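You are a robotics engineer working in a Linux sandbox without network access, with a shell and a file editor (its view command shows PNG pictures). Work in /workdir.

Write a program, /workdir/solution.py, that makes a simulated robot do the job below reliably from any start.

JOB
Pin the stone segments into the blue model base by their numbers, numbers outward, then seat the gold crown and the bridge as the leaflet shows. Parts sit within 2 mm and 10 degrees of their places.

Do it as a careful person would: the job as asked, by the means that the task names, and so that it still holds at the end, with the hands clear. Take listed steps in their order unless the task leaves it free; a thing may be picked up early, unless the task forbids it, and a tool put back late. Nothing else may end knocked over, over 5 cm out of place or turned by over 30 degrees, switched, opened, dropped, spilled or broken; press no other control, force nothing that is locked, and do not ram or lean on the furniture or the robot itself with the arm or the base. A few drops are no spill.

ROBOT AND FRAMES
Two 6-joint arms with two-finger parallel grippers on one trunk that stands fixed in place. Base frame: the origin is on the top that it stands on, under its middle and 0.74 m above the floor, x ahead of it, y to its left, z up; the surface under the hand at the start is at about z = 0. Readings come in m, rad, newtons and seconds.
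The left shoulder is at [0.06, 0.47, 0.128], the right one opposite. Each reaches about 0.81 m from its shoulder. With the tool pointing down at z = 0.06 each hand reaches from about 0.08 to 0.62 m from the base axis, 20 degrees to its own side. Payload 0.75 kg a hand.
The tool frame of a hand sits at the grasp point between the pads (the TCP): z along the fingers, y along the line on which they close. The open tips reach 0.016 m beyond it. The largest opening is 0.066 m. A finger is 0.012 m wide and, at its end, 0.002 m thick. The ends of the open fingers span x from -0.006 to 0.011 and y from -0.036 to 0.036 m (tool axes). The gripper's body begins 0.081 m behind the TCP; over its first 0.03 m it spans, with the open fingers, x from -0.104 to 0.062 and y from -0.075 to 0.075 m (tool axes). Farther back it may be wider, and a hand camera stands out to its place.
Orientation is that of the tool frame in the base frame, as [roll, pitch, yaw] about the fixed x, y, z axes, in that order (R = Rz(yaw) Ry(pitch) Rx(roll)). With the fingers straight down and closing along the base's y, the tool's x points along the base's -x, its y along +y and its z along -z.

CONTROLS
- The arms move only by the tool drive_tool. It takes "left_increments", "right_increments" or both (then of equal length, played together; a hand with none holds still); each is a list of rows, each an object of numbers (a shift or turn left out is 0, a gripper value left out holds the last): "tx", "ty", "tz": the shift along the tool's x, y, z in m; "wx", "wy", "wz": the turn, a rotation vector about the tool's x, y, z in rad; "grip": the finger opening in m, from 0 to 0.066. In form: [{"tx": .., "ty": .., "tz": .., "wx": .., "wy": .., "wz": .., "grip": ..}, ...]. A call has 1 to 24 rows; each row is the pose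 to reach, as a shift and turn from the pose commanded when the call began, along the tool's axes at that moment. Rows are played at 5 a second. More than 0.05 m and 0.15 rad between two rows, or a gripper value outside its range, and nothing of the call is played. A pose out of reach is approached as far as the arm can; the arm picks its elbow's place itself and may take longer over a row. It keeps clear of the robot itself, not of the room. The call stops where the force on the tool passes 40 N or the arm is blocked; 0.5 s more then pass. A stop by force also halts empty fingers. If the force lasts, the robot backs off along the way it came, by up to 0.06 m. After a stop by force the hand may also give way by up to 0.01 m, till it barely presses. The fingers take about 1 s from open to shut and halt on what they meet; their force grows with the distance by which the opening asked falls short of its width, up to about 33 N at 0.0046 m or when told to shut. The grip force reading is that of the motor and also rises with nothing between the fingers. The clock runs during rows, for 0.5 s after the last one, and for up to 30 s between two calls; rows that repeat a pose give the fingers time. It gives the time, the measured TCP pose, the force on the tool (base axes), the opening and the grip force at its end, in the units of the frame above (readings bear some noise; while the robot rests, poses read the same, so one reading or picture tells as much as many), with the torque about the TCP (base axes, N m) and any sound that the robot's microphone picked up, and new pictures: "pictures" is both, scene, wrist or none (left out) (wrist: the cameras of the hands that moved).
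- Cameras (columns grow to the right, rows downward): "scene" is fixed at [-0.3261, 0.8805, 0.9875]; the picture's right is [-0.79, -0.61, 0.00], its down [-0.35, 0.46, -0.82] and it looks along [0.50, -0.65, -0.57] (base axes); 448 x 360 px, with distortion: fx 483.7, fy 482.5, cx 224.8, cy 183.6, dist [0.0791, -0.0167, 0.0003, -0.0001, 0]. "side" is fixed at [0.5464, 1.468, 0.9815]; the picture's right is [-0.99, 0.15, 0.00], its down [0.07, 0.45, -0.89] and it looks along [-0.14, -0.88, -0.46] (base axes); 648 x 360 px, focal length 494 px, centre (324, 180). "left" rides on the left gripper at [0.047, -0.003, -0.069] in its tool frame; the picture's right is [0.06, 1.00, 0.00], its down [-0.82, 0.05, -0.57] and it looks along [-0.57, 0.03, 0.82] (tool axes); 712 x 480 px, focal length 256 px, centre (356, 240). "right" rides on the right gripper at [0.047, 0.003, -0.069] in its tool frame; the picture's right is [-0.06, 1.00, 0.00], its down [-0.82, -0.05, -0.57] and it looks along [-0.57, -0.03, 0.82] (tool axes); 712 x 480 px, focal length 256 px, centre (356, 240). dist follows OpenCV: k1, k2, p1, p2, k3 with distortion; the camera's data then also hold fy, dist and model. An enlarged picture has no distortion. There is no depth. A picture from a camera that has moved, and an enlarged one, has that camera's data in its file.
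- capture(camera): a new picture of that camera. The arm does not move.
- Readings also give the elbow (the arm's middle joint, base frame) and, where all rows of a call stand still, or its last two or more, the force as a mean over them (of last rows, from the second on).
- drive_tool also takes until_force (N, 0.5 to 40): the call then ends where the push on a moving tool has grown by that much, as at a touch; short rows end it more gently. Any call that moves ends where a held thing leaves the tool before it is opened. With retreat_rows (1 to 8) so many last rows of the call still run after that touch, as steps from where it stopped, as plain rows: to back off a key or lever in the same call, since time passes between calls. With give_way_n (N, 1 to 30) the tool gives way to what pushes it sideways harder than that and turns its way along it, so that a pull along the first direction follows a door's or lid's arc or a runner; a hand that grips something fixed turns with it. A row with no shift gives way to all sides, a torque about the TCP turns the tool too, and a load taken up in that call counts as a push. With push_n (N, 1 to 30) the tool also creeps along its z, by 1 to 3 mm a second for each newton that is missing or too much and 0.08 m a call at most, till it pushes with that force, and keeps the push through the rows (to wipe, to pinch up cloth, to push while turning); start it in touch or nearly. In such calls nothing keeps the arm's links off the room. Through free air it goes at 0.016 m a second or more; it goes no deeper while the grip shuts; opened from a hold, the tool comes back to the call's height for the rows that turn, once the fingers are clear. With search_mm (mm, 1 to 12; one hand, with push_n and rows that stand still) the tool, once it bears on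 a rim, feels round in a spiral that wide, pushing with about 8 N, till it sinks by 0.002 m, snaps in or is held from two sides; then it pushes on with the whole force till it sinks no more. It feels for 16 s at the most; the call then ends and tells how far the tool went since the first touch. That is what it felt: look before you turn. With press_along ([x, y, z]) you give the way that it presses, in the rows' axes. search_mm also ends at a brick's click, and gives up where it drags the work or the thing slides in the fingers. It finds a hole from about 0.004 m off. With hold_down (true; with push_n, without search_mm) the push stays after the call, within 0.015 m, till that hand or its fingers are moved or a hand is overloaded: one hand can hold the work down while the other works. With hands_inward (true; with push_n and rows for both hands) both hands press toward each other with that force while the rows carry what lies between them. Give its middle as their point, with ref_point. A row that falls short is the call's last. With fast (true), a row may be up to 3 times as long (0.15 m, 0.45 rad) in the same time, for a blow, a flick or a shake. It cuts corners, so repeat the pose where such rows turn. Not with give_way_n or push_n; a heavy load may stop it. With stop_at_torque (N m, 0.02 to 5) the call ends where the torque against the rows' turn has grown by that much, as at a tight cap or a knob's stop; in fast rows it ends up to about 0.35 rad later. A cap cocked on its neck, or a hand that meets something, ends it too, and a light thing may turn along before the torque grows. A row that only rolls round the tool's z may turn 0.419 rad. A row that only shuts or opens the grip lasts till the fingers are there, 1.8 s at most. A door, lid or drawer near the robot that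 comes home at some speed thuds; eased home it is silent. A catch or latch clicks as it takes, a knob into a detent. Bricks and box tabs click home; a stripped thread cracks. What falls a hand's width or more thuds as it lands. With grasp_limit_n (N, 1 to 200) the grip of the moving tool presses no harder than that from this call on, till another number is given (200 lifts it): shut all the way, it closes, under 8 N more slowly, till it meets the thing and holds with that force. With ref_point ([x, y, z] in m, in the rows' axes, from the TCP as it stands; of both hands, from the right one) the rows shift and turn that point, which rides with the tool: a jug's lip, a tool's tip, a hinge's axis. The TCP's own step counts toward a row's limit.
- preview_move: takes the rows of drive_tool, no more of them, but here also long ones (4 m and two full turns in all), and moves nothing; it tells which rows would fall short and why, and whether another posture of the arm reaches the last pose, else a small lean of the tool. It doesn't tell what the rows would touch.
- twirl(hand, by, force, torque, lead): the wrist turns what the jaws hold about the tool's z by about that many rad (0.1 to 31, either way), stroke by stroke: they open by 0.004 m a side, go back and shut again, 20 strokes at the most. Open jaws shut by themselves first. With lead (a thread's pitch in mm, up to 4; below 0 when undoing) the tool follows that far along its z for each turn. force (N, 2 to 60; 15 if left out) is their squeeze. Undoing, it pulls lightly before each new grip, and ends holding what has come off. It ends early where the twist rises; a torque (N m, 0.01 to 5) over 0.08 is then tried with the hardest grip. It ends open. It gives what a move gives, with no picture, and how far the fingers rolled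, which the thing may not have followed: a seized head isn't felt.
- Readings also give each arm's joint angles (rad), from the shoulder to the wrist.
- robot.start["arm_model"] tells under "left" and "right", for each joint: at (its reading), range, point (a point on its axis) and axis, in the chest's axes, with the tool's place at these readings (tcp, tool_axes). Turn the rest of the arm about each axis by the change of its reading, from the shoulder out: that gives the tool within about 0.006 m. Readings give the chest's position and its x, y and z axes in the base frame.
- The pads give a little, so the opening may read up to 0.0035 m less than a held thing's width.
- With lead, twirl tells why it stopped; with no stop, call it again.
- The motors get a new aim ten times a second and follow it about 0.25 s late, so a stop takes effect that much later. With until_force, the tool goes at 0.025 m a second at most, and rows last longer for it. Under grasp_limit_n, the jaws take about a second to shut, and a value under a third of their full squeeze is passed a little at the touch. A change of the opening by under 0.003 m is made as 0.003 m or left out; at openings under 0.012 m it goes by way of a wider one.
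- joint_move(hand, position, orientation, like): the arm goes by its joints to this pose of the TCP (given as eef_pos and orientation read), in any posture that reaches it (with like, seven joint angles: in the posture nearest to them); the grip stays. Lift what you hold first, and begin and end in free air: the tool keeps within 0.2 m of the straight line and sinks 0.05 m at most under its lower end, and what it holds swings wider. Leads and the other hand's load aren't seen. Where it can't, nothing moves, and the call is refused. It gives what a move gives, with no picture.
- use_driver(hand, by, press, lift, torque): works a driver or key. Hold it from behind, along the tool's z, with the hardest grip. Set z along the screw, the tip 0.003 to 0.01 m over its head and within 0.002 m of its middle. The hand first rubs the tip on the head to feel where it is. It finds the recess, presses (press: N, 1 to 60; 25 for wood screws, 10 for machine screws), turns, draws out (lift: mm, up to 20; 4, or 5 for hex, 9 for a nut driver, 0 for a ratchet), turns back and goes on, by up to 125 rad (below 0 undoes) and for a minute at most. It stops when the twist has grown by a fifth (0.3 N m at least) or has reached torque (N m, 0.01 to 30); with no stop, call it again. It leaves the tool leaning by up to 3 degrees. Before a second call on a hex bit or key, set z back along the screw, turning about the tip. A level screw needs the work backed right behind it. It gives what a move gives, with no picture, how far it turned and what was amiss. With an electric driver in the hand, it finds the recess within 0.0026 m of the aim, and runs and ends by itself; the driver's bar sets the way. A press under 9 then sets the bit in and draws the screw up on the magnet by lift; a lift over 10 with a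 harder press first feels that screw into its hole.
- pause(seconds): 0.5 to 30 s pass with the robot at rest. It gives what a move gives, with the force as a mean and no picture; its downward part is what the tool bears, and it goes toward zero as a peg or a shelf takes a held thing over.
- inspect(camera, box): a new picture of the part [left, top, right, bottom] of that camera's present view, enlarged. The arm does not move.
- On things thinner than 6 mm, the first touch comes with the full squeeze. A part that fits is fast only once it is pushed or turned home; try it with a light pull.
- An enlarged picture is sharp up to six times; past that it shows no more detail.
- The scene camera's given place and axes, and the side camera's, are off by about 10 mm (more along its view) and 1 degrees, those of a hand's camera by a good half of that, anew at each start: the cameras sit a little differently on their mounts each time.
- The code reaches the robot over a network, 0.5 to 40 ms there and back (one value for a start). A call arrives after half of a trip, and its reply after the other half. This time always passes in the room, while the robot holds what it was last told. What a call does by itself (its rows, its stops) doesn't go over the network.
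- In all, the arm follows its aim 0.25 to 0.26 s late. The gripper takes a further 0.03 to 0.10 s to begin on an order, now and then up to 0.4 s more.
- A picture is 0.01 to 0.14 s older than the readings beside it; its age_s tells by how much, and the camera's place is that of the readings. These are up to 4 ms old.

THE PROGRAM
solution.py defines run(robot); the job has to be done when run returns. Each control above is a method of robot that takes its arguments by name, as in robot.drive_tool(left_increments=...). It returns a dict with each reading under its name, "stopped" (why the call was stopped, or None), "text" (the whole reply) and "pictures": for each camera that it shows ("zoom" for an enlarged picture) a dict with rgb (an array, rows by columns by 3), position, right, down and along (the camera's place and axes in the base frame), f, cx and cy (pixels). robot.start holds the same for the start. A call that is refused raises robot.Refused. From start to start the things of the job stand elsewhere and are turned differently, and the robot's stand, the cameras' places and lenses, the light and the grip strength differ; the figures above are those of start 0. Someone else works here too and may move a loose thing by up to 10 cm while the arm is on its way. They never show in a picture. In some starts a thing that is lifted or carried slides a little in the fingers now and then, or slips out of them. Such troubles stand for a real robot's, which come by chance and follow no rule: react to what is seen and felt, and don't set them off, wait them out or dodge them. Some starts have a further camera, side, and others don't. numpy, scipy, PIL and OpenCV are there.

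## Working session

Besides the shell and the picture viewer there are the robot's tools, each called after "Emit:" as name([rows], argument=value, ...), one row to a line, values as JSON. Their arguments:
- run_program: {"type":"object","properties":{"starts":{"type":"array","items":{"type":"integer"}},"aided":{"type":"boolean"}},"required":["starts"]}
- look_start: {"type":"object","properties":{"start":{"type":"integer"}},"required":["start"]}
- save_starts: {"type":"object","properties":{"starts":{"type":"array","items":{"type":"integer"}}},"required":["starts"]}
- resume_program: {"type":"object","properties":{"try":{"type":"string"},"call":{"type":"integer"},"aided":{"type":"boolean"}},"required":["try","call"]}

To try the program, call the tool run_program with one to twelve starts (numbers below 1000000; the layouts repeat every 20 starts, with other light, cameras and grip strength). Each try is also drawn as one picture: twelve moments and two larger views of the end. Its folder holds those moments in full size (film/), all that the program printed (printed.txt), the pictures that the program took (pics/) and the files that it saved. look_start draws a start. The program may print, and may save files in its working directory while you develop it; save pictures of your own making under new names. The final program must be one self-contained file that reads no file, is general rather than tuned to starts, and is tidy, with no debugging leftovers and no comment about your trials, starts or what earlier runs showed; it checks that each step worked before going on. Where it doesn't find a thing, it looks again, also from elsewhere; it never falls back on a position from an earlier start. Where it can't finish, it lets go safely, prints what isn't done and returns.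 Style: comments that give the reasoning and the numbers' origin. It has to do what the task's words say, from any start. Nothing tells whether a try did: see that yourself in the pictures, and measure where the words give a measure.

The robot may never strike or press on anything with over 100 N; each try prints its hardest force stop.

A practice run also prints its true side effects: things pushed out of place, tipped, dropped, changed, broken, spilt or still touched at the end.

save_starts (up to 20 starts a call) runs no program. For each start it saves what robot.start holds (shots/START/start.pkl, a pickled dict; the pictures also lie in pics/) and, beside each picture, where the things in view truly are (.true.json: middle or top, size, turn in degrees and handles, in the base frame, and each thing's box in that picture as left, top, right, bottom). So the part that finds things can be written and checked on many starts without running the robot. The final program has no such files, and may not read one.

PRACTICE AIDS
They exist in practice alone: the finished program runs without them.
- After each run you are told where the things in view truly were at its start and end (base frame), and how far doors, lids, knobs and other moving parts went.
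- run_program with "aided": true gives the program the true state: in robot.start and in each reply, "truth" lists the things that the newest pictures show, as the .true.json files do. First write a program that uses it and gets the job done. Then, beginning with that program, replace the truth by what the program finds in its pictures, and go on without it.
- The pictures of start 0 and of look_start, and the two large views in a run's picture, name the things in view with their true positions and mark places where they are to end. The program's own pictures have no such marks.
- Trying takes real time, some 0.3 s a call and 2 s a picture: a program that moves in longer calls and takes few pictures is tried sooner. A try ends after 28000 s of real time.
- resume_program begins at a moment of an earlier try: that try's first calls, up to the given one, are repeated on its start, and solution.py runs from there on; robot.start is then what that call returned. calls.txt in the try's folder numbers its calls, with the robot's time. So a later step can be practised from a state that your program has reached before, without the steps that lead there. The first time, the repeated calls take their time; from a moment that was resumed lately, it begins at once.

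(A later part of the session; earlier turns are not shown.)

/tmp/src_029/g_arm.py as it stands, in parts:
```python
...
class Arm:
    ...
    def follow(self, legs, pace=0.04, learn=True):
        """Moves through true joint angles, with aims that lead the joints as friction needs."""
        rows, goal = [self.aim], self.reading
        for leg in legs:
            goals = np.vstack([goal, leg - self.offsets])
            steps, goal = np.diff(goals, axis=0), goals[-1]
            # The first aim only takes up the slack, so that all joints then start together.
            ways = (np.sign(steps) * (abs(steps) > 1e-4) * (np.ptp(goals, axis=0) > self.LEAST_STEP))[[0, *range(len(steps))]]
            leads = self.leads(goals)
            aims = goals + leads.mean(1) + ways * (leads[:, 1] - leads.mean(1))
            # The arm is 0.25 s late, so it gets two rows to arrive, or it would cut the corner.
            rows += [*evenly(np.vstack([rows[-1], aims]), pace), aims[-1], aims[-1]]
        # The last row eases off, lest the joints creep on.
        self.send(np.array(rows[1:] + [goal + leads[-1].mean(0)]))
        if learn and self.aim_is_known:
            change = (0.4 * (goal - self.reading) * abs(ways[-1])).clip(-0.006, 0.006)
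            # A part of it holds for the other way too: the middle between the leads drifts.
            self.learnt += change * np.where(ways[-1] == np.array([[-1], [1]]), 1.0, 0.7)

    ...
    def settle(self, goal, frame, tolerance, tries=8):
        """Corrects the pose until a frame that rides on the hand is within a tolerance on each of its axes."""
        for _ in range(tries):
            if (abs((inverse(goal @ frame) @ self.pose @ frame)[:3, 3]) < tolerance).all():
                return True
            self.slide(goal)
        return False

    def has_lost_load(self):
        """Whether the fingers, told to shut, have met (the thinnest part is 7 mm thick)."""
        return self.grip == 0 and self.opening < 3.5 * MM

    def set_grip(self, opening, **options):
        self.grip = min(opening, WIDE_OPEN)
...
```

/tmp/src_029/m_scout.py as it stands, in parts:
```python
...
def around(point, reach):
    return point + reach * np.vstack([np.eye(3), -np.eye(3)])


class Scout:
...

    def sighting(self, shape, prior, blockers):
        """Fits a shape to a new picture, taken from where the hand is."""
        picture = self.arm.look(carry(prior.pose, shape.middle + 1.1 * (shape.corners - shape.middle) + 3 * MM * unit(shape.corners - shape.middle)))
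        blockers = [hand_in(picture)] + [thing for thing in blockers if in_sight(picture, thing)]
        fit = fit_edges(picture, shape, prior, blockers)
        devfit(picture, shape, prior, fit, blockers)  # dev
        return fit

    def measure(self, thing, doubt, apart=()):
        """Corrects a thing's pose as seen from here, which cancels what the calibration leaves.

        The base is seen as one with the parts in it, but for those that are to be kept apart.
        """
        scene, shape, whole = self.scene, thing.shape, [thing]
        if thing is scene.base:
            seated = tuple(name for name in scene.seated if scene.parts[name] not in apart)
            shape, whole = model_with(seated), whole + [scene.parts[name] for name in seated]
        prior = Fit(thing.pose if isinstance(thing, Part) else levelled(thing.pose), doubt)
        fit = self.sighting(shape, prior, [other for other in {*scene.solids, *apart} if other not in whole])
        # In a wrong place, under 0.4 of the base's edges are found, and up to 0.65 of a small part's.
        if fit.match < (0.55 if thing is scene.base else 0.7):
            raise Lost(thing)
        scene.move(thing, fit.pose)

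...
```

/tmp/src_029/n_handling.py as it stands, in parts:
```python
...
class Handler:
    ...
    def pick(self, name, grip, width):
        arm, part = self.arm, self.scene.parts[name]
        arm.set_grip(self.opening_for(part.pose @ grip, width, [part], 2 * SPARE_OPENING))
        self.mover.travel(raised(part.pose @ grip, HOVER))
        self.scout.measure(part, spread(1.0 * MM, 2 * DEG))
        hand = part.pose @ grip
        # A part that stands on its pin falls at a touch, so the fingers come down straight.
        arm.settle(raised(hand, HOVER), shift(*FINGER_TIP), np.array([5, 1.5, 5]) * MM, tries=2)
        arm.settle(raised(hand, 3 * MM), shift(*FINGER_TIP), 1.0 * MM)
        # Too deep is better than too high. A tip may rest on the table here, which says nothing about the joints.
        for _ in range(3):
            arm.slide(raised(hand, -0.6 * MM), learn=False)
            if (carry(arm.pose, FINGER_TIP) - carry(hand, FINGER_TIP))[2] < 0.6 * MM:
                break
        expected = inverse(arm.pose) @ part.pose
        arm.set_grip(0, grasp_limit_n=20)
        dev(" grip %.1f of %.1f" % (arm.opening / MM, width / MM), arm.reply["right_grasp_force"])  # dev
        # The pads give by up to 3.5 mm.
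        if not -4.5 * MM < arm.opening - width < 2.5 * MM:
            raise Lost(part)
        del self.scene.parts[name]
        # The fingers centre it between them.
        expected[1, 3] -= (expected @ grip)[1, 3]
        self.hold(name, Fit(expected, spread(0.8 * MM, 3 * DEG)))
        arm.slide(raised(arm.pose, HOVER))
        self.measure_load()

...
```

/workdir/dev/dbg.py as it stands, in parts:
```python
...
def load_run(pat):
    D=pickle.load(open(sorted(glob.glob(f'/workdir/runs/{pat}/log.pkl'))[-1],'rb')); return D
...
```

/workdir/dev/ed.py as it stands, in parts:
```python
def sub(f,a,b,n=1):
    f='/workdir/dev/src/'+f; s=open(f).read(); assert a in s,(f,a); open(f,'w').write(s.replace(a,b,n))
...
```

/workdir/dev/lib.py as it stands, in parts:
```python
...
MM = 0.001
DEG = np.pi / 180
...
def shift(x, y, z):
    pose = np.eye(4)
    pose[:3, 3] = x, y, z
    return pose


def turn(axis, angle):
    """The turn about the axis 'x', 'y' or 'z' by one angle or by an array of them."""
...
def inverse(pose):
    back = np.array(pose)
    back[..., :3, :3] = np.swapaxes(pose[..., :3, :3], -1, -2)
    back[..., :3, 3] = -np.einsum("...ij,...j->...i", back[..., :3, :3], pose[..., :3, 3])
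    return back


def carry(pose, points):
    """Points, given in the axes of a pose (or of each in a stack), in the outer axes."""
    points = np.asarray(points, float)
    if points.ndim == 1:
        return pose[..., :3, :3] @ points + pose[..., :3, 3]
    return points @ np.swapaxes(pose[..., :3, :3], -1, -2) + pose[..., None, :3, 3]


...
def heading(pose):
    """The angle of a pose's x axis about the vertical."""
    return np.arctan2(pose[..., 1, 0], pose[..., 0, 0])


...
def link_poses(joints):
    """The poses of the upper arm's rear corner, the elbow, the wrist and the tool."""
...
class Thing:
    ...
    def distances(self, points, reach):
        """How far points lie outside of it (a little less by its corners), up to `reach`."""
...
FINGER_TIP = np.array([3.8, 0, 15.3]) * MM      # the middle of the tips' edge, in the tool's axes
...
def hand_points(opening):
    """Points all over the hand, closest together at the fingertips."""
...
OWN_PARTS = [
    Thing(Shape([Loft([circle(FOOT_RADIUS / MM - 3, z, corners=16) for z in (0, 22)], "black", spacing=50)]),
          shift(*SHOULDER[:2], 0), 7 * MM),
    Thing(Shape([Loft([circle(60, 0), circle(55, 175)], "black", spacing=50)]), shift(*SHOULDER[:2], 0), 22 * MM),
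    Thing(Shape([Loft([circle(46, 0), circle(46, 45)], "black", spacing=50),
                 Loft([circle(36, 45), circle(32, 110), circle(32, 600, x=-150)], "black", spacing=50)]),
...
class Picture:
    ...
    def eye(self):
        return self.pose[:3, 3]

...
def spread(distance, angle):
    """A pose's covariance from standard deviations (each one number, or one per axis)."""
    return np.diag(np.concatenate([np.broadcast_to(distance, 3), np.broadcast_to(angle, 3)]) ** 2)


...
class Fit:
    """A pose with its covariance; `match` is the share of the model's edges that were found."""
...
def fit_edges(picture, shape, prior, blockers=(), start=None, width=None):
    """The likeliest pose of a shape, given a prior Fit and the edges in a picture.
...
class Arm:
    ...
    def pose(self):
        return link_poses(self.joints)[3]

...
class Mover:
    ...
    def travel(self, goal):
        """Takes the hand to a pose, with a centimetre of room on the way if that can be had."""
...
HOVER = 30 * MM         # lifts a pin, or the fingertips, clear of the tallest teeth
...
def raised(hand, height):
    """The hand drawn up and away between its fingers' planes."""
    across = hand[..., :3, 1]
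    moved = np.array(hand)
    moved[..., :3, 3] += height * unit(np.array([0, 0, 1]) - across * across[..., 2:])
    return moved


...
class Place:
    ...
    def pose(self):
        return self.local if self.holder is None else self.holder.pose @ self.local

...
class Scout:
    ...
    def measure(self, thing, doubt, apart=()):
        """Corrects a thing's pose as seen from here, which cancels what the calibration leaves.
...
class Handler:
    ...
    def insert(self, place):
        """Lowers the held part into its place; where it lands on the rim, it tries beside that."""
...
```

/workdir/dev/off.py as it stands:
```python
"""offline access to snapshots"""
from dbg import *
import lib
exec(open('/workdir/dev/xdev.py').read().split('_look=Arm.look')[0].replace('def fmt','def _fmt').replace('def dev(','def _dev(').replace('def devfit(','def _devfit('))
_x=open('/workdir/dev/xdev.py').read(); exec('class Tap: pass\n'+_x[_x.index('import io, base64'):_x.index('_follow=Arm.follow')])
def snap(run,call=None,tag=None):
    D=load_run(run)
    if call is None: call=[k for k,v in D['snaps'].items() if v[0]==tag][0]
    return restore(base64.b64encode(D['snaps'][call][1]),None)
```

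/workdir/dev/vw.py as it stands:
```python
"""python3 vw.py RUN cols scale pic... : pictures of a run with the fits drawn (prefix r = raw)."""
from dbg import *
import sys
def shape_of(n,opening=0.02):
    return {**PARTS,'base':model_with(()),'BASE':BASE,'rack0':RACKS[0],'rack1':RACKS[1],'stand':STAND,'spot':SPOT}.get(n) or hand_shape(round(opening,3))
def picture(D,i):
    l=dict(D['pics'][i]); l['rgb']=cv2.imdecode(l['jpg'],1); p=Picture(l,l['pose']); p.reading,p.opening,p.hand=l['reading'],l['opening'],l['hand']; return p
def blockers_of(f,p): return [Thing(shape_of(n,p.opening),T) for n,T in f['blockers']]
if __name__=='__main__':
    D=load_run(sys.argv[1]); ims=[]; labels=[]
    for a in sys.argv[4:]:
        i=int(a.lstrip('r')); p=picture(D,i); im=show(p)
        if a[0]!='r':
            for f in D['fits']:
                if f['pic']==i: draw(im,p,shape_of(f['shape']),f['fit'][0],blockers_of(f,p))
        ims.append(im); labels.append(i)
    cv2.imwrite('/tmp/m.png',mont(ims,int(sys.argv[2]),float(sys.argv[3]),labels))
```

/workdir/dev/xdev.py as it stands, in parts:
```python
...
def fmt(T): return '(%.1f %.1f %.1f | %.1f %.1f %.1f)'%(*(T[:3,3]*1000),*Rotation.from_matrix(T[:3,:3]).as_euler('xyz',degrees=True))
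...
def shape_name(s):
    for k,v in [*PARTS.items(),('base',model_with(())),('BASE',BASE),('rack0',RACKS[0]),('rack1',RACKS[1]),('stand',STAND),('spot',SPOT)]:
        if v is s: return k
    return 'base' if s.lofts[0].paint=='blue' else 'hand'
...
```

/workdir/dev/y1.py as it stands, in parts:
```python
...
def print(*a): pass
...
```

View /tmp/m.png

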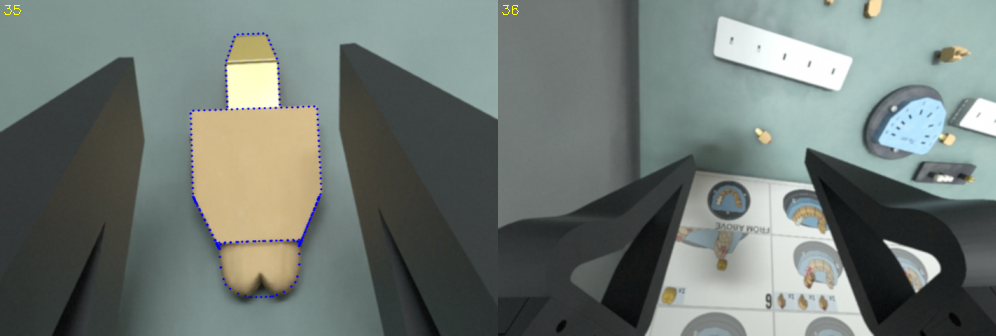

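```bash
cd /workdir/dev; python3 - <<'E'
import sys; sys.path.insert(0,'/workdir/dev')
from off import *
np.set_printoptions(precision=1,suppress=True)
J=snap('029_start21',call=115); D=load_run('029_start21'); S=J.scene
m=[m for m in D['moves'] if m['call']==126][0]
q=m['end']+D['offsets']; T=link_poses(q)[3]; print(fmt(T), q.round(2))
P=hand_points(0.034); W=carry(T,P)
i=np.argsort(W[:,2]); body=[k for k in i if P[k,2]<-0.06][:3]; print('lowest body',P[body]*1000,W[body]*1000)
for t in S.things+OWN_PARTS:
    d=t.distances(W,0.05)
    if d.min()<0.03: print(shape_name(t.shape),fmt(t.pose),'%.1f'%(d.min()*1000),P[d.argmin()]*1000,W[d.argmin()]*1000)
for r in S.racks: print(fmt(r.pose),r.shape.length)
print([ (np.round(t['centre'],3).tolist(),t['size']) for c,tr in D['truths'][:60] for t in tr if 'die rack' in t['name']][:2])
for l in link_poses(q): print(l[:3,3]*1000)
E
ls ../runs/029_start21/film
```

```text
(  200.7  -353.1   18.9 | -174.1  -49.7  168.5) [0.3 0.3 2.2 0.3 1.4 0.3]
lowest body [[-110.    23.  -103. ]
 [-110.    19.2 -103. ]
 [-110.    11.5 -103. ]] [[ 351.9 -349.8   -0.2]
 [ 351.4 -353.6    0. ]
 [ 350.5 -361.2    0.5]]
rack1 (  272.2  -388.5   18.0 |    0.0    0.0   91.2) 5.4 [-26.   41.2 -42. ] [ 254.3 -317.8   23.4]
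2 (  377.9  -385.8    4.9 |   90.4  -84.7  151.8) 11.7 [-110.   -23.  -122.6] [ 361.2 -396.4   15.4]
1 (  182.2  -352.9    4.2 |   81.5  -87.3   91.5) 7.6 [  9.9 -17.   16.3] [ 179.9 -367.8   17. ]
8 (  188.3  -300.7    4.1 |   86.3  -86.5  115.2) 20.2 [13.9 27.5 -4. ] [ 198.3 -324.3   30.2]
(  272.2  -388.5   18.0 |    0.0    0.0   91.2) 0.17400000000000002
(  265.7   -27.5   18.0 |    0.0    0.0   91.3) 0.14
[([0.269, -0.035, 0.009], [0.14, 0.04, 0.018]), ([0.269, -0.035, 0.009], [0.14, 0.04, 0.018])]
[ 142.9 -439.9  414.7]
[ 196.8 -420.3  397.1]
[ 353.4 -363.4  147.6]
[ 200.7 -353.1   18.9]
00_0s.png
01_43s.png
02_86s.png
03_132s.png
04_189s.png
05_264s.png
06_328s.png
07_453s.png
08_621s.png
09_765s.png
10_901s.png
11_1019s.png
```

```bash
cd /workdir/dev; python3 - <<'E'
import sys,glob; sys.path.insert(0,'/workdir/dev')
from off import *
np.set_printoptions(precision=1,suppress=True,linewidth=200)
A=[]
for r in sorted(glob.glob('/workdir/runs/029_start*'))+sorted(glob.glob('/workdir/runs/027_start*')):
    run=r.split('/')[-1]; D=load_run(run)
    tip=lambda q: carry(link_poses(q+D['offsets'])[3],FINGER_TIP)*1000
    F=np.array([np.linalg.norm(m['force']) for m in D['moves'] if m['learn']]); G=np.array([np.linalg.norm(m['force']) for m in D['moves'] if not m['learn']])
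    big=[(m['call'],round(np.linalg.norm(m['force'])),round(m['force'][2]),round((tip(m['end'])-tip(m['path'][-1]))[2],1)) for m in D['moves'] if m['learn'] and np.linalg.norm(m['force'])>13]
    print(run[4:],np.percentile(F,[50,90,99,100]),'contact',np.percentile(G,[50,90,100]),str(big[:4]).replace('np.float64',''))
E
```

```text
start20 [ 1.8  3.7  7.2 10.6] contact [1.9 3.6 5. ] []
start21 [ 1.6  3.8 27.4 34.5] contact [1.6 3.4 7.1] [(124, 15, 14, (2.6)), (125, 19, 16, (2.4)), (126, 18, 16, (2.2)), (127, 20, 17, (2.5))]
start22 [1.6 3.1 5.2 6.2] contact [ 1.7  2.9 13.2] []
start23 [ 1.7  3.6  8.4 11.6] contact [ 2.  4. 14.] []
start24 [1.6 3.2 5.5 9.4] contact [1.9 3.7 6.9] []
start25 [1.8 3.1 6.1 7.5] contact [2.2 7.7 9.3] []
start26 [ 1.8  3.8  7.9 10.3] contact [1.9 3.6 6.8] []
start27 [ 1.7  5.4 11.4 12.8] contact [ 2.1  6.3 11.4] []
start28 [1.6 3.4 7.8 9.9] contact [2.1 4.9 7.7] []
start30 [1.8 3.5 6.8 8.5] contact [2.3 5.4 9.1] []
start32 [1.6 3.1 7.3 7.8] contact [1.7 3.2 8. ] []
start34 [1.6 2.9 6.6 8.2] contact [1.7 2.9 6.5] []
start11 [1.8 3.1 8.3 8.9] contact [ 2.5  8.4 10.5] []
start12 [ 1.8  4.6  9.8 11.2] contact [1.8 4.  9.2] []
start13 [1.7 3.3 8.7 9.3] contact [ 2.7  7.9 15.5] []
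start14 [1.6 2.9 6.9 8.1] contact [1.7 3.1 7.8] []
start15 [1.7 3.  7.1 7.6] contact [1.8 3.4 8.4] []
start16 [1.8 3.4 5.9 8.8] contact [1.7 3.3 8.3] []
start17 [1.7 4.1 7.4 8.3] contact [1.9 5.3 9.1] []
start18 [ 1.8  3.8  8.  10.5] contact [2.  5.5 8.8] []
start19 [1.7 3.3 6.4 8.4] contact [1.7 3.7 9.2] []
start2 [1.6 2.8 5.6 6.6] contact [ 1.7  6.4 10.6] []
start9 [1.6 3.2 5.7 6.5] contact [2.1 6.1 9.4] []
```

```bash
cd /workdir/dev; awk '$1>=486 && $1<=521' ../runs/029_start32/dev.txt | cut -c1-120; awk '$1>=620 && $1<=647' ../runs/029_start28/dev.txt | cut -c1-120;  awk '$1>=308 && $1<=318' ../runs/029_start27/dev.txt | cut -c1-120; python3 vw.py 029_start32 2 0.6 123 124; cp /tmp/m.png /tmp/a.png; python3 vw.py 029_start28 2 0.6 158 r158; cp /tmp/m.png /tmp/b.png; python3 -c "
import cv2,numpy as np
cv2.imwrite('/tmp/m.png',np.vstack([cv2.imread('/tmp/a.png'),cv2.imread('/tmp/b.png')]))"
```

```text
 487  671s p121     fit 8 m0.92 n135 (0.4 0.0 0.0 | -0.2 -0.0 0.1)
 492  678s p122     fit 8 m0.93 n136 (0.0 0.1 0.0 | 0.4 0.3 -0.2)
 493  678s p123     fit rack0 m0.83 n275 (0.0 -1.0 0.3 | -0.0 0.3 -0.0)
 494  680s p123 SNAP insert 8
 495  680s p124     fit rack0 m0.68 n208 (0.3 0.1 0.4 | -0.0 -0.1 0.1)
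 495  680s p124 TROUBLE something is no longer in its place
 496  682s p124 SNAP trouble
 511  697s p129     fit base m0.91 n922 (0.5 -0.4 -0.6 | 0.1 0.0 0.3)
 511  697s p129 survey 1 1 1 4 3 -0.581
 514  701s p130  view 9 [1.] 398 0 False
 517  706s p131  view 9 [1.   0.97] 805 22 False
 520  711s p132  view 9 [1.   0.97 0.91] 1160 93 True
 520  711s p132 ['1', '2', '3', '4', '5', '6', '7', '9', 'bridge', 'crown']
 520  711s p132 == 8
 520  711s p132 SNAP install 8
 620  821s p157     fit 9 m0.93 n172 (0.1 0.2 0.0 | 0.5 0.2 -0.4)
 620  821s p157   check 9 m0.93 (0.1 0.2 0.0 | 0.5 0.2 -0.4) 0.9
 620  821s p157 == crown
 620  821s p157 SNAP install crown
 622  821s p157  plan crown cost 1.7 tilt 25 w 11 to base
 626  832s p158     fit crown m0.48 n67 (0.7 1.7 0.0 | -0.2 0.0 0.6)
 626  832s p158 TROUBLE something is no longer in its place
 627  834s p158 SNAP trouble
 643  849s p163     fit base m0.86 n2399 (0.1 0.2 -0.5 | -0.0 0.2 -0.2)
 643  849s p163 survey 2 1 1 2 3 -0.578
 646  853s p164 stand 0.94 [265, -101] [('crown', np.float64(0.9), 78)]
 646  853s p164 ['1', '2', '3', '4', '5', '6', '7', '8', '9', 'bridge', 'crown']
 646  853s p164 == crown
 646  853s p164 SNAP install crown
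 317  425s p68  grip 19.1 of 24.7 18.3
 317  425s p68 TROUBLE something is no longer in its place
```

View /tmp/m.png

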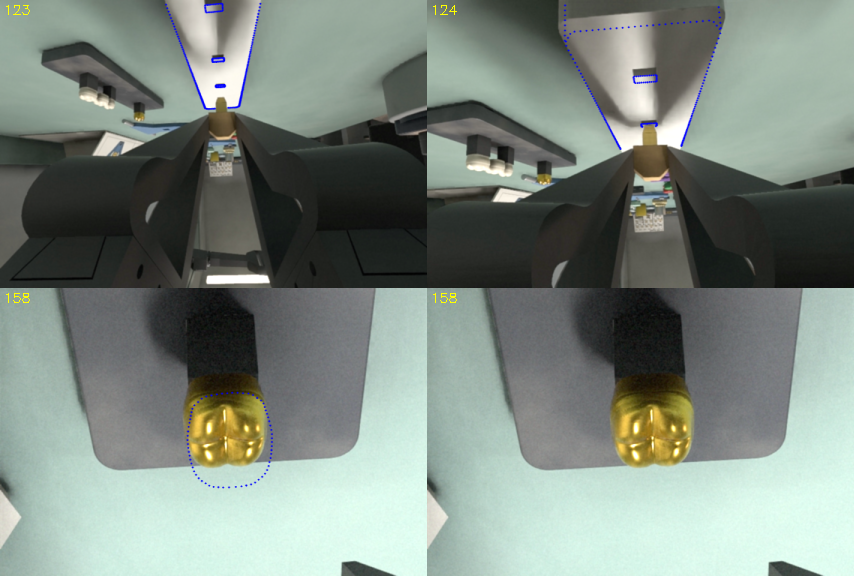

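```bash
cd /workdir/dev; cat > /tmp/t9.py <<'E'
import sys,re,glob; sys.path.insert(0,'/workdir/dev')
from off import *
from vw import picture,blockers_of,shape_of
n=0;t0=time.time()
for r in sorted(glob.glob('/workdir/runs/029_start*'))+sorted(glob.glob('/workdir/runs/027_start1[134]')):
    run=r.split('/')[-1]; D=load_run(run)
    for f in D['fits']:
        m=f['fit'][2]; pr=Fit(*f['prior']); sd=np.sqrt(np.diag(pr.cov))
        # only measure() calls: diagonal priors
        if m>=.88 or abs(pr.cov-np.diag(np.diag(pr.cov))).max()>1e-12 or f['shape']=='base': continue
        p=picture(D,f['pic']); sh=shape_of(f['shape']); B=blockers_of(f,p); n+=1
        fits=[fit_edges(p,sh,Fit(pr.pose@shift(*s),pr.cov),B) for s in 3*MM*np.vstack([np.eye(3),-np.eye(3)])]
        b=max(fits,key=lambda x:x.match)
        if b.match>m+.04 or m<.72: print(run[4:],f['pic'],f['shape'],'%.2f -> %.2f'%(m,b.match),'sd %.1f'%(sd[0]/MM),fmt(inverse(f['fit'][0])@b.pose))
print(n,time.time()-t0)
E
python3 /tmp/t9.py
```

```text
start22 71 3 0.79 -> 0.83 sd 1.5 (   -0.5    -0.0   -0.2 |    0.0    0.6   -0.3)
start22 72 3 0.70 -> 0.70 sd 1.0 (    0.2     0.0   -0.1 |    0.1    0.1    0.1)
start23 175 8 0.84 -> 0.92 sd 1.5 (    0.0     0.0    0.0 |    0.1   -0.0   -0.4)
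start28 158 crown 0.48 -> 0.93 sd 1.0 (   -0.9    -0.5   -2.6 |    0.3   -0.1    0.1)
start32 103 7 0.86 -> 0.90 sd 1.0 (    0.0    -0.4   -0.7 |    0.3   -0.1   -0.3)
start32 123 rack0 0.83 -> 0.99 sd 2.5 (   -3.1    -0.0    0.1 |    0.0   -0.4    0.0)
start32 124 rack0 0.68 -> 0.97 sd 0.6 (   -3.4     0.0    0.0 |   -0.1    0.0    0.1)
start14 97 5 0.65 -> 0.92 sd 1.5 (    0.6     1.0    0.1 |    0.8   -0.9    8.5)
start14 190 rack1 0.86 -> 0.99 sd 0.6 (    3.2     0.1    0.0 |   -0.2    0.0    0.0)
start14 206 rack1 0.87 -> 0.99 sd 2.5 (    3.1     0.0    0.0 |   -0.1    0.3    0.0)
start14 207 rack1 0.86 -> 0.95 sd 0.6 (    3.3     0.0    0.0 |   -0.1    0.0   -0.0)
start14 241 crown 0.50 -> 0.95 sd 1.0 (   -2.7    -0.5   -0.7 |    0.3    0.3    0.2)
78 10.464205741882324
```

```bash
cd /workdir/dev; cat > /tmp/e4.py <<'E'
import sys; sys.path.insert(0,'/workdir/dev')
from ed import *
sub('m_scout.py','''    def sighting(self, shape, prior, blockers):
        """Fits a shape to a new picture, taken from where the hand is."""''','''    def sighting(self, shape, prior, blockers, retry=False):
        """Fits a shape to a new picture, taken from where the hand is."""''')
sub('m_scout.py','''        fit = fit_edges(picture, shape, prior, blockers)
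        devfit''','''        fit = fit_edges(picture, shape, prior, blockers)
        if retry and fit.match < 0.9:
            # One edge may have been taken for another, as the near rim of a slot for the far one.
            other = max((fit_edges(picture, shape, Fit(prior.pose @ shift(*slide), prior.cov), blockers)
                         for slide in around(0, 3 * MM)), key=lambda fit: fit.match)
            fit = other if other.match > fit.match + 0.06 else fit
        devfit''')
sub('m_scout.py','if other not in whole])','if other not in whole], thing is not scene.base)')
sub('n_handling.py','''        self.mover.travel(raised(part.pose @ grip, HOVER))
        self.scout.measure(part, spread(1.0 * MM, 2 * DEG))
        hand = part.pose @ grip
''','''        planned = part.pose @ grip
        self.mover.travel(raised(planned, HOVER))
        self.scout.measure(part, spread(1.0 * MM, 2 * DEG))
        # The hand keeps its planned lean: a picture may err by 3 degrees, which is 8 mm at the hand's far corners.
        tips = carry(part.pose @ grip, FINGER_TIP)
        hand = turn("z", heading(part.pose @ grip @ inverse(planned))) @ planned
        hand[:3, 3] += tips - carry(hand, FINGER_TIP)
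''')
sub('g_arm.py','''        if learn and self.aim_is_known:''','''        if learn and self.aim_is_known and not self.is_pressing():''')
sub('g_arm.py','''        for _ in range(tries):
            if (abs((inverse(goal @ frame) @ self.pose @ frame)[:3, 3]) < tolerance).all():
                return True
            self.slide(goal)
        return False
''','''        for _ in range(tries):
            if (abs((inverse(goal @ frame) @ self.pose @ frame)[:3, 3]) < tolerance).all():
                break
            self.slide(goal)
            if self.is_pressing():
                break

    def is_pressing(self):
        """Whether the hand bears on something; the joints' friction alone reads up to 12 N at rest."""
        return self.reply["right_ft_force"][2] > 12
''')
E
python3 /tmp/e4.py; python3 build.py; grep -n "settle(" src/*.py | cut -c1-150; cat src/k_recognition.py | sed -n 34,189p
```

```text
src/g_arm.py:181:    def settle(self, goal, frame, tolerance, tries=8):
src/n_handling.py:79:        arm.settle(raised(hand, HOVER), shift(*FINGER_TIP), np.array([5, 1.5, 5]) * MM, tries=2)
src/n_handling.py:80:        arm.settle(raised(hand, 3 * MM), shift(*FINGER_TIP), 1.0 * MM)
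src/n_handling.py:184:            arm.settle(self.hand_for(place, x, 0, place.poised), self.in_hand.pose @ end, np.array([0.5, 0.8, 1.0]) * MM, tries=
src/n_handling.py:259:                    arm.settle(raised(pose, 6 * MM), shift(*FINGER_TIP), 1.5 * MM)
src/n_handling.py:279:                arm.settle(raised(pose, 9 * MM), shift(*FINGER_TIP), 1.0 * MM)
PAINTS = ("stone", "brass", "red", "gold", "white")


class View:
    """A picture in which parts are sought, and the things that may hide them."""

    def __init__(self, colours, others):
        self.picture = colours.picture
        self.blockers = [hand_in(self.picture)] + [thing for thing in others if in_sight(self.picture, thing)]
        red, blue = colours.red, colours.blueness
        warm = np.clip((red - blue - 0.25) / 0.2, 0, 1)
        crimson = np.clip((red + blue - 0.25) / 0.25, 0, 1) * warm
        yellow = np.clip((-blue - 1.45 * red) / 0.3, 0, 1) * warm
        # Metal may mirror the lamps, and then it is white.
        glare = 0.55 * ((colours.bright > 1.1 * colours.level) & ~colours.table)
        chances = {"stone": warm * (1 - crimson) * (1 - 0.6 * yellow), "red": 1.5 * crimson + 0.2 * warm,
                   "brass": np.maximum(warm * (1 - crimson) * (0.6 + 0.6 * yellow), glare),
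                   "gold": np.maximum(1.3 * yellow, glare),
                   "white": (np.hypot(red - 0.18, blue + 0.12) < 0.13) & (colours.bright > 0.6 * colours.level)}
        known = covered(self.picture, [thing for thing in self.blockers if thing.shape in PARTS.values()])
        # From -1 to about 1: how much a pixel speaks against or for each paint.
        self.odds = np.dstack([(2 * chances[paint] - 1) * (colours.free & ~known) for paint in PAINTS]).astype(np.float32)

    def likely_poses(self, shape, poses, reach):
        """Slides each pose by up to `reach` over its level, to where the colours suit it best.

        Returns the poses and their scores, in square millimetres that suit.
        """
        picture, grain = self.picture, 0.8 * MM
        middles = carry(poses, shape.middle)
        shrink = 1 / (grain * picture.scale_at(middles.mean(0)))
        half, slack = int(shape.radius / grain) + 2, int(reach / grain) + 1
        used = sorted({PAINTS.index(loft.paint) for loft in shape.lofts})
        odds = cv2.resize(self.odds[..., used], None, fx=shrink, fy=shrink, interpolation=cv2.INTER_AREA)
        masks = np.eye(len(PAINTS) + 1, dtype=np.float32)[:, 1:][:, used]
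        centres = picture.pixels(middles)
        corners = [(picture.pixels(carry(poses, loft.outer_corners)) - centres[:, None]) * shrink + half for loft in shape.lofts]
        orders = paint_order(shape, poses, picture.eye)
        poses, scores = poses.copy(), np.zeros(len(poses))
        for i, centre in enumerate(centres):
            labels = painted(shape, [each[i] for each in corners], orders[i], (2 * half + 1,) * 2)
            window = cv2.warpAffine(odds, np.c_[np.eye(2), half + slack + 0.5 - (centre + 0.5) * shrink], (2 * (half + slack) + 1,) * 2)
            _, scores[i], _, place = cv2.minMaxLoc(cv2.matchTemplate(window, masks[labels], cv2.TM_CCORR))
            poses[i, :3, 3] += picture.at_height(centre + (np.array(place) - slack) / shrink, middles[i, 2]) - middles[i]
        return poses, scores * (grain / MM) ** 2

    def colour_score(self, shape, pose):
        """The square millimetres of the picture that suit a shape's paints, less those that don't."""
        picture = self.picture
        corners = [picture.pixels(carry(pose, loft.outer_corners)) for loft in shape.lofts]
        labels = painted(shape, corners, paint_order(shape, pose, picture.eye), picture.size)[::2, ::2]
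        inside = labels > 0
        return 4 * self.odds[::2, ::2][inside, labels[inside] - 1].sum() / (MM * picture.scale_at(pose[:3, 3])) ** 2

    def digit_match(self, number, pose):
        """How like its number (up to 1) a segment's outer face looks; None if that does not show."""
        x, z = np.meshgrid(np.arange(3.125, -3.2, -0.25), np.arange(9.725, 1.4, -0.25))
        face = carry(pose, np.column_stack([x.ravel(), np.full(x.size, PROFILE[0][0] + 0.2), z.ravel()]) * MM)
        picture, pixels = self.picture, self.picture.pixels(face)
        if unit(picture.eye - face.mean(0)) @ pose[:3, 1] < 0.25 or not picture.holds(pixels).all():
            return None
        if hidden(picture, face[::7], self.blockers).mean() > 0.15:
            return None
        patch = sample(picture.rgb[..., 0], pixels.reshape(*x.shape, 2))
        if patch.std() < 0.12 * patch.mean():
            return 0.0
        return cv2.matchTemplate(-patch, cv2.resize(DIGITS[number], None, fx=2, fy=2), cv2.TM_CCOEFF_NORMED).max()


def in_sight(picture, thing):
    """Whether any of a thing may lie within a picture's frame."""
    way = thing.middle - picture.eye
    distance = np.linalg.norm(way)
    axis, corner = unit(picture.rays([picture.size / 2, (0, 0)]))
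    return np.arccos(way @ axis / distance) < 1.2 * np.arccos(axis @ corner) + np.arcsin(min(thing.shape.radius / distance, 1))


def paint_order(shape, poses, eye):
    """A shape's lofts from the farthest to the nearest."""
    return np.argsort(-np.linalg.norm(carry(poses, [loft.corners.mean(0) for loft in shape.lofts]) - eye, axis=-1))


def painted(shape, corners, order, size):
    """An image of the paints' numbers (from 1), given the pixels of each loft's corners."""
    labels = np.zeros(size[::-1], np.uint8)
    for index in order:
        outline = cv2.convexHull((corners[index] * 8).astype(np.int32))
        cv2.fillConvexPoly(labels, outline, 1 + PAINTS.index(shape.lofts[index].paint), shift=3)
    return labels


@dataclass(eq=False)
class Guess:
    """A part in a pose, and how well that explains the views so far."""
    name: object
    fit: Fit
    score: float = 0.0
    matches: list = field(default_factory=list)
    read: bool = False      # its number has been seen where it should be

    def weigh(self, views):
        """Fits it to the views that it has not met yet."""
        for view in views[len(self.matches):]:
            # Pictures from different postures agree to about 0.4 mm.
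            prior = Fit(self.fit.pose, self.fit.cov + spread(0.4 * MM, 0.4 * DEG))
            self.fit = fit_edges(view.picture, PARTS[self.name], prior, view.blockers)
            self.matches.append(self.fit.match)
            # The right shape finds over 0.9 of its edges and a wrong one about 0.7; the right
            # digit matches by 0.9 and a wrong one by 0.6. The weights make these as telling as the colours.
            self.score += view.colour_score(PARTS[self.name], self.fit.pose) + 200 * (self.fit.match - 1)
            digit = view.digit_match(self.name, self.fit.pose) if self.name in SEGMENTS else None
            if digit is not None:
                self.score += 250 * (max(digit, 0.4) - 0.7)
                self.read |= digit > 0.78
        return self

    def differs(self, other):
        return self.name != other.name or error_of(self.name, self.fit.pose, other.fit.pose)[1] > 25 * DEG


def first_guesses(view, names, spot, level, sockets, leaning):
    """The likeliest ways in which the named parts may rest or lean on a level near a spot, or sit in their sockets."""
    yaws = turn("z", np.arange(30) * 12 * DEG)
    leans = [turn(axis, angle) for axis in "xy" for angle in (-0.4, 0.4)] if leaning else [np.eye(4)]
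    found = []
    for name in names:
        for rest, lean in product(rests(name), leans):
            rest = resting(PARTS[name], -(lean @ rest)[2, :3])
            poses, scores = view.likely_poses(PARTS[name], shift(*spot[:2], level) @ yaws @ rest, 14 * MM)
            peaks = np.flatnonzero((scores >= np.roll(scores, 1)) & (scores > np.roll(scores, -1)))
            found += [(scores[i], name, poses[i]) for i in peaks]
        near = [pose for pose in sockets(name) if np.linalg.norm((pose[:3, 3] - spot)[:2]) < 25 * MM]
        if near:
            poses, scores = view.likely_poses(PARTS[name], np.array(near), 3 * MM)
            found += [(score, name, pose) for score, pose in zip(scores, poses)]
    found.sort(key=lambda guess: -guess[0])
    return [Guess(name, Fit(pose, spread(1.2 * MM, 5 * DEG))) for score, name, pose in found[:32] if score > 0.7 * found[0][0]]


def look_alikes(guess, names):
    """The guesses with the same body in the same place, but another number or the other side out."""
    halves = (0, np.pi) if guess.name in (1, 2, 7, 8, 9, "bridge") else (0,)
    family = next((family for family in ((1, 2, 7, 8, 9), (4, 5, 6)) if guess.name in family), (guess.name,))
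    return [Guess(name, Fit(guess.fit.pose @ turn("z", half), spread(0.8 * MM, 3 * DEG)))
            for name in family if name in names for half in halves]


def best_guesses(guesses, views, names):
    """The guesses that differ from each other and are still worth keeping, the best first."""
    guesses = [guess.weigh(views) for guess in guesses]
    guesses += [guess.weigh(views) for guess in look_alikes(max(guesses, key=lambda guess: guess.score), names)]
    kept = []
    for guess in sorted(guesses, key=lambda guess: -guess.score):
        if not kept or (guess.score > kept[0].score - 120 and all(guess.differs(other) for other in kept)):
            kept.append(guess)
    return kept[:12]
```

```bash
cd /workdir/dev && ls && cat build.py && wc -l src/*.py
```

```text
X2.pkl
base_fit.pkl
build.py
bundle.py
cl.py
common.py
dbg.py
e1.py
e2.py
e3.py
e4.py
e5.py
e6.py
e_tmp.py
ed.py
fit_arm.py
fit_base.py
fit_base2.py
glyphs.pkl
init.pkl
lg.sh
lib.py
mont.py
mv.py
off.py
partposes.pkl
plot.py
sm.py
snap.py
snapdata.py
src
st.py
t_b.py
t_body.py
t_comb.py
t_comb2.py
t_d.py
t_fb.py
t_fing.py
t_fing2.py
t_fitcaps.py
t_fitparts.py
t_init.py
t_p8.py
t_rack.py
t_recog.py
t_survey.py
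viewposes.pkl
views.pkl
vis.py
vw.py
x1.py
x2.py
x3.py
x4.py
x5.py
x6.py
x7.py
x8.py
xcommon.py
xdev.py
y1.py
y2.py
y3.py
import sys,glob,os,re
d=os.path.dirname(os.path.abspath(__file__))
src=''.join(open(f).read() for f in sorted(glob.glob(d+'/src/*.py')))
open(d+'/lib.py','w').write(src+'\ndef dev(*a): print(*a)\ndef devfit(*a): pass\ndef snapshot(*a): pass\n')
if len(sys.argv)>1:
    if sys.argv[1]=='final': src=''.join(l for l in src.splitlines(True) if not l.rstrip().endswith('# dev'))
    extra=''.join('\n\n'+open(f).read() for f in sys.argv[1:] if f!='final')
    open(d+'/../solution.py','w').write(src+extra)
    15 src/a_header.py
   106 src/b_geometry.py
   145 src/c_solids.py
    39 src/d_models.py
   133 src/d_parts.py
    65 src/d_robot_model.py
   172 src/e_vision.py
    82 src/f_colours.py
   215 src/g_arm.py
   174 src/h_room.py
    60 src/i_calibration.py
   231 src/j_survey.py
   189 src/k_recognition.py
   194 src/l_planning.py
   352 src/m_scout.py
   311 src/n_handling.py
   122 src/o_job.py
  2605 total
```

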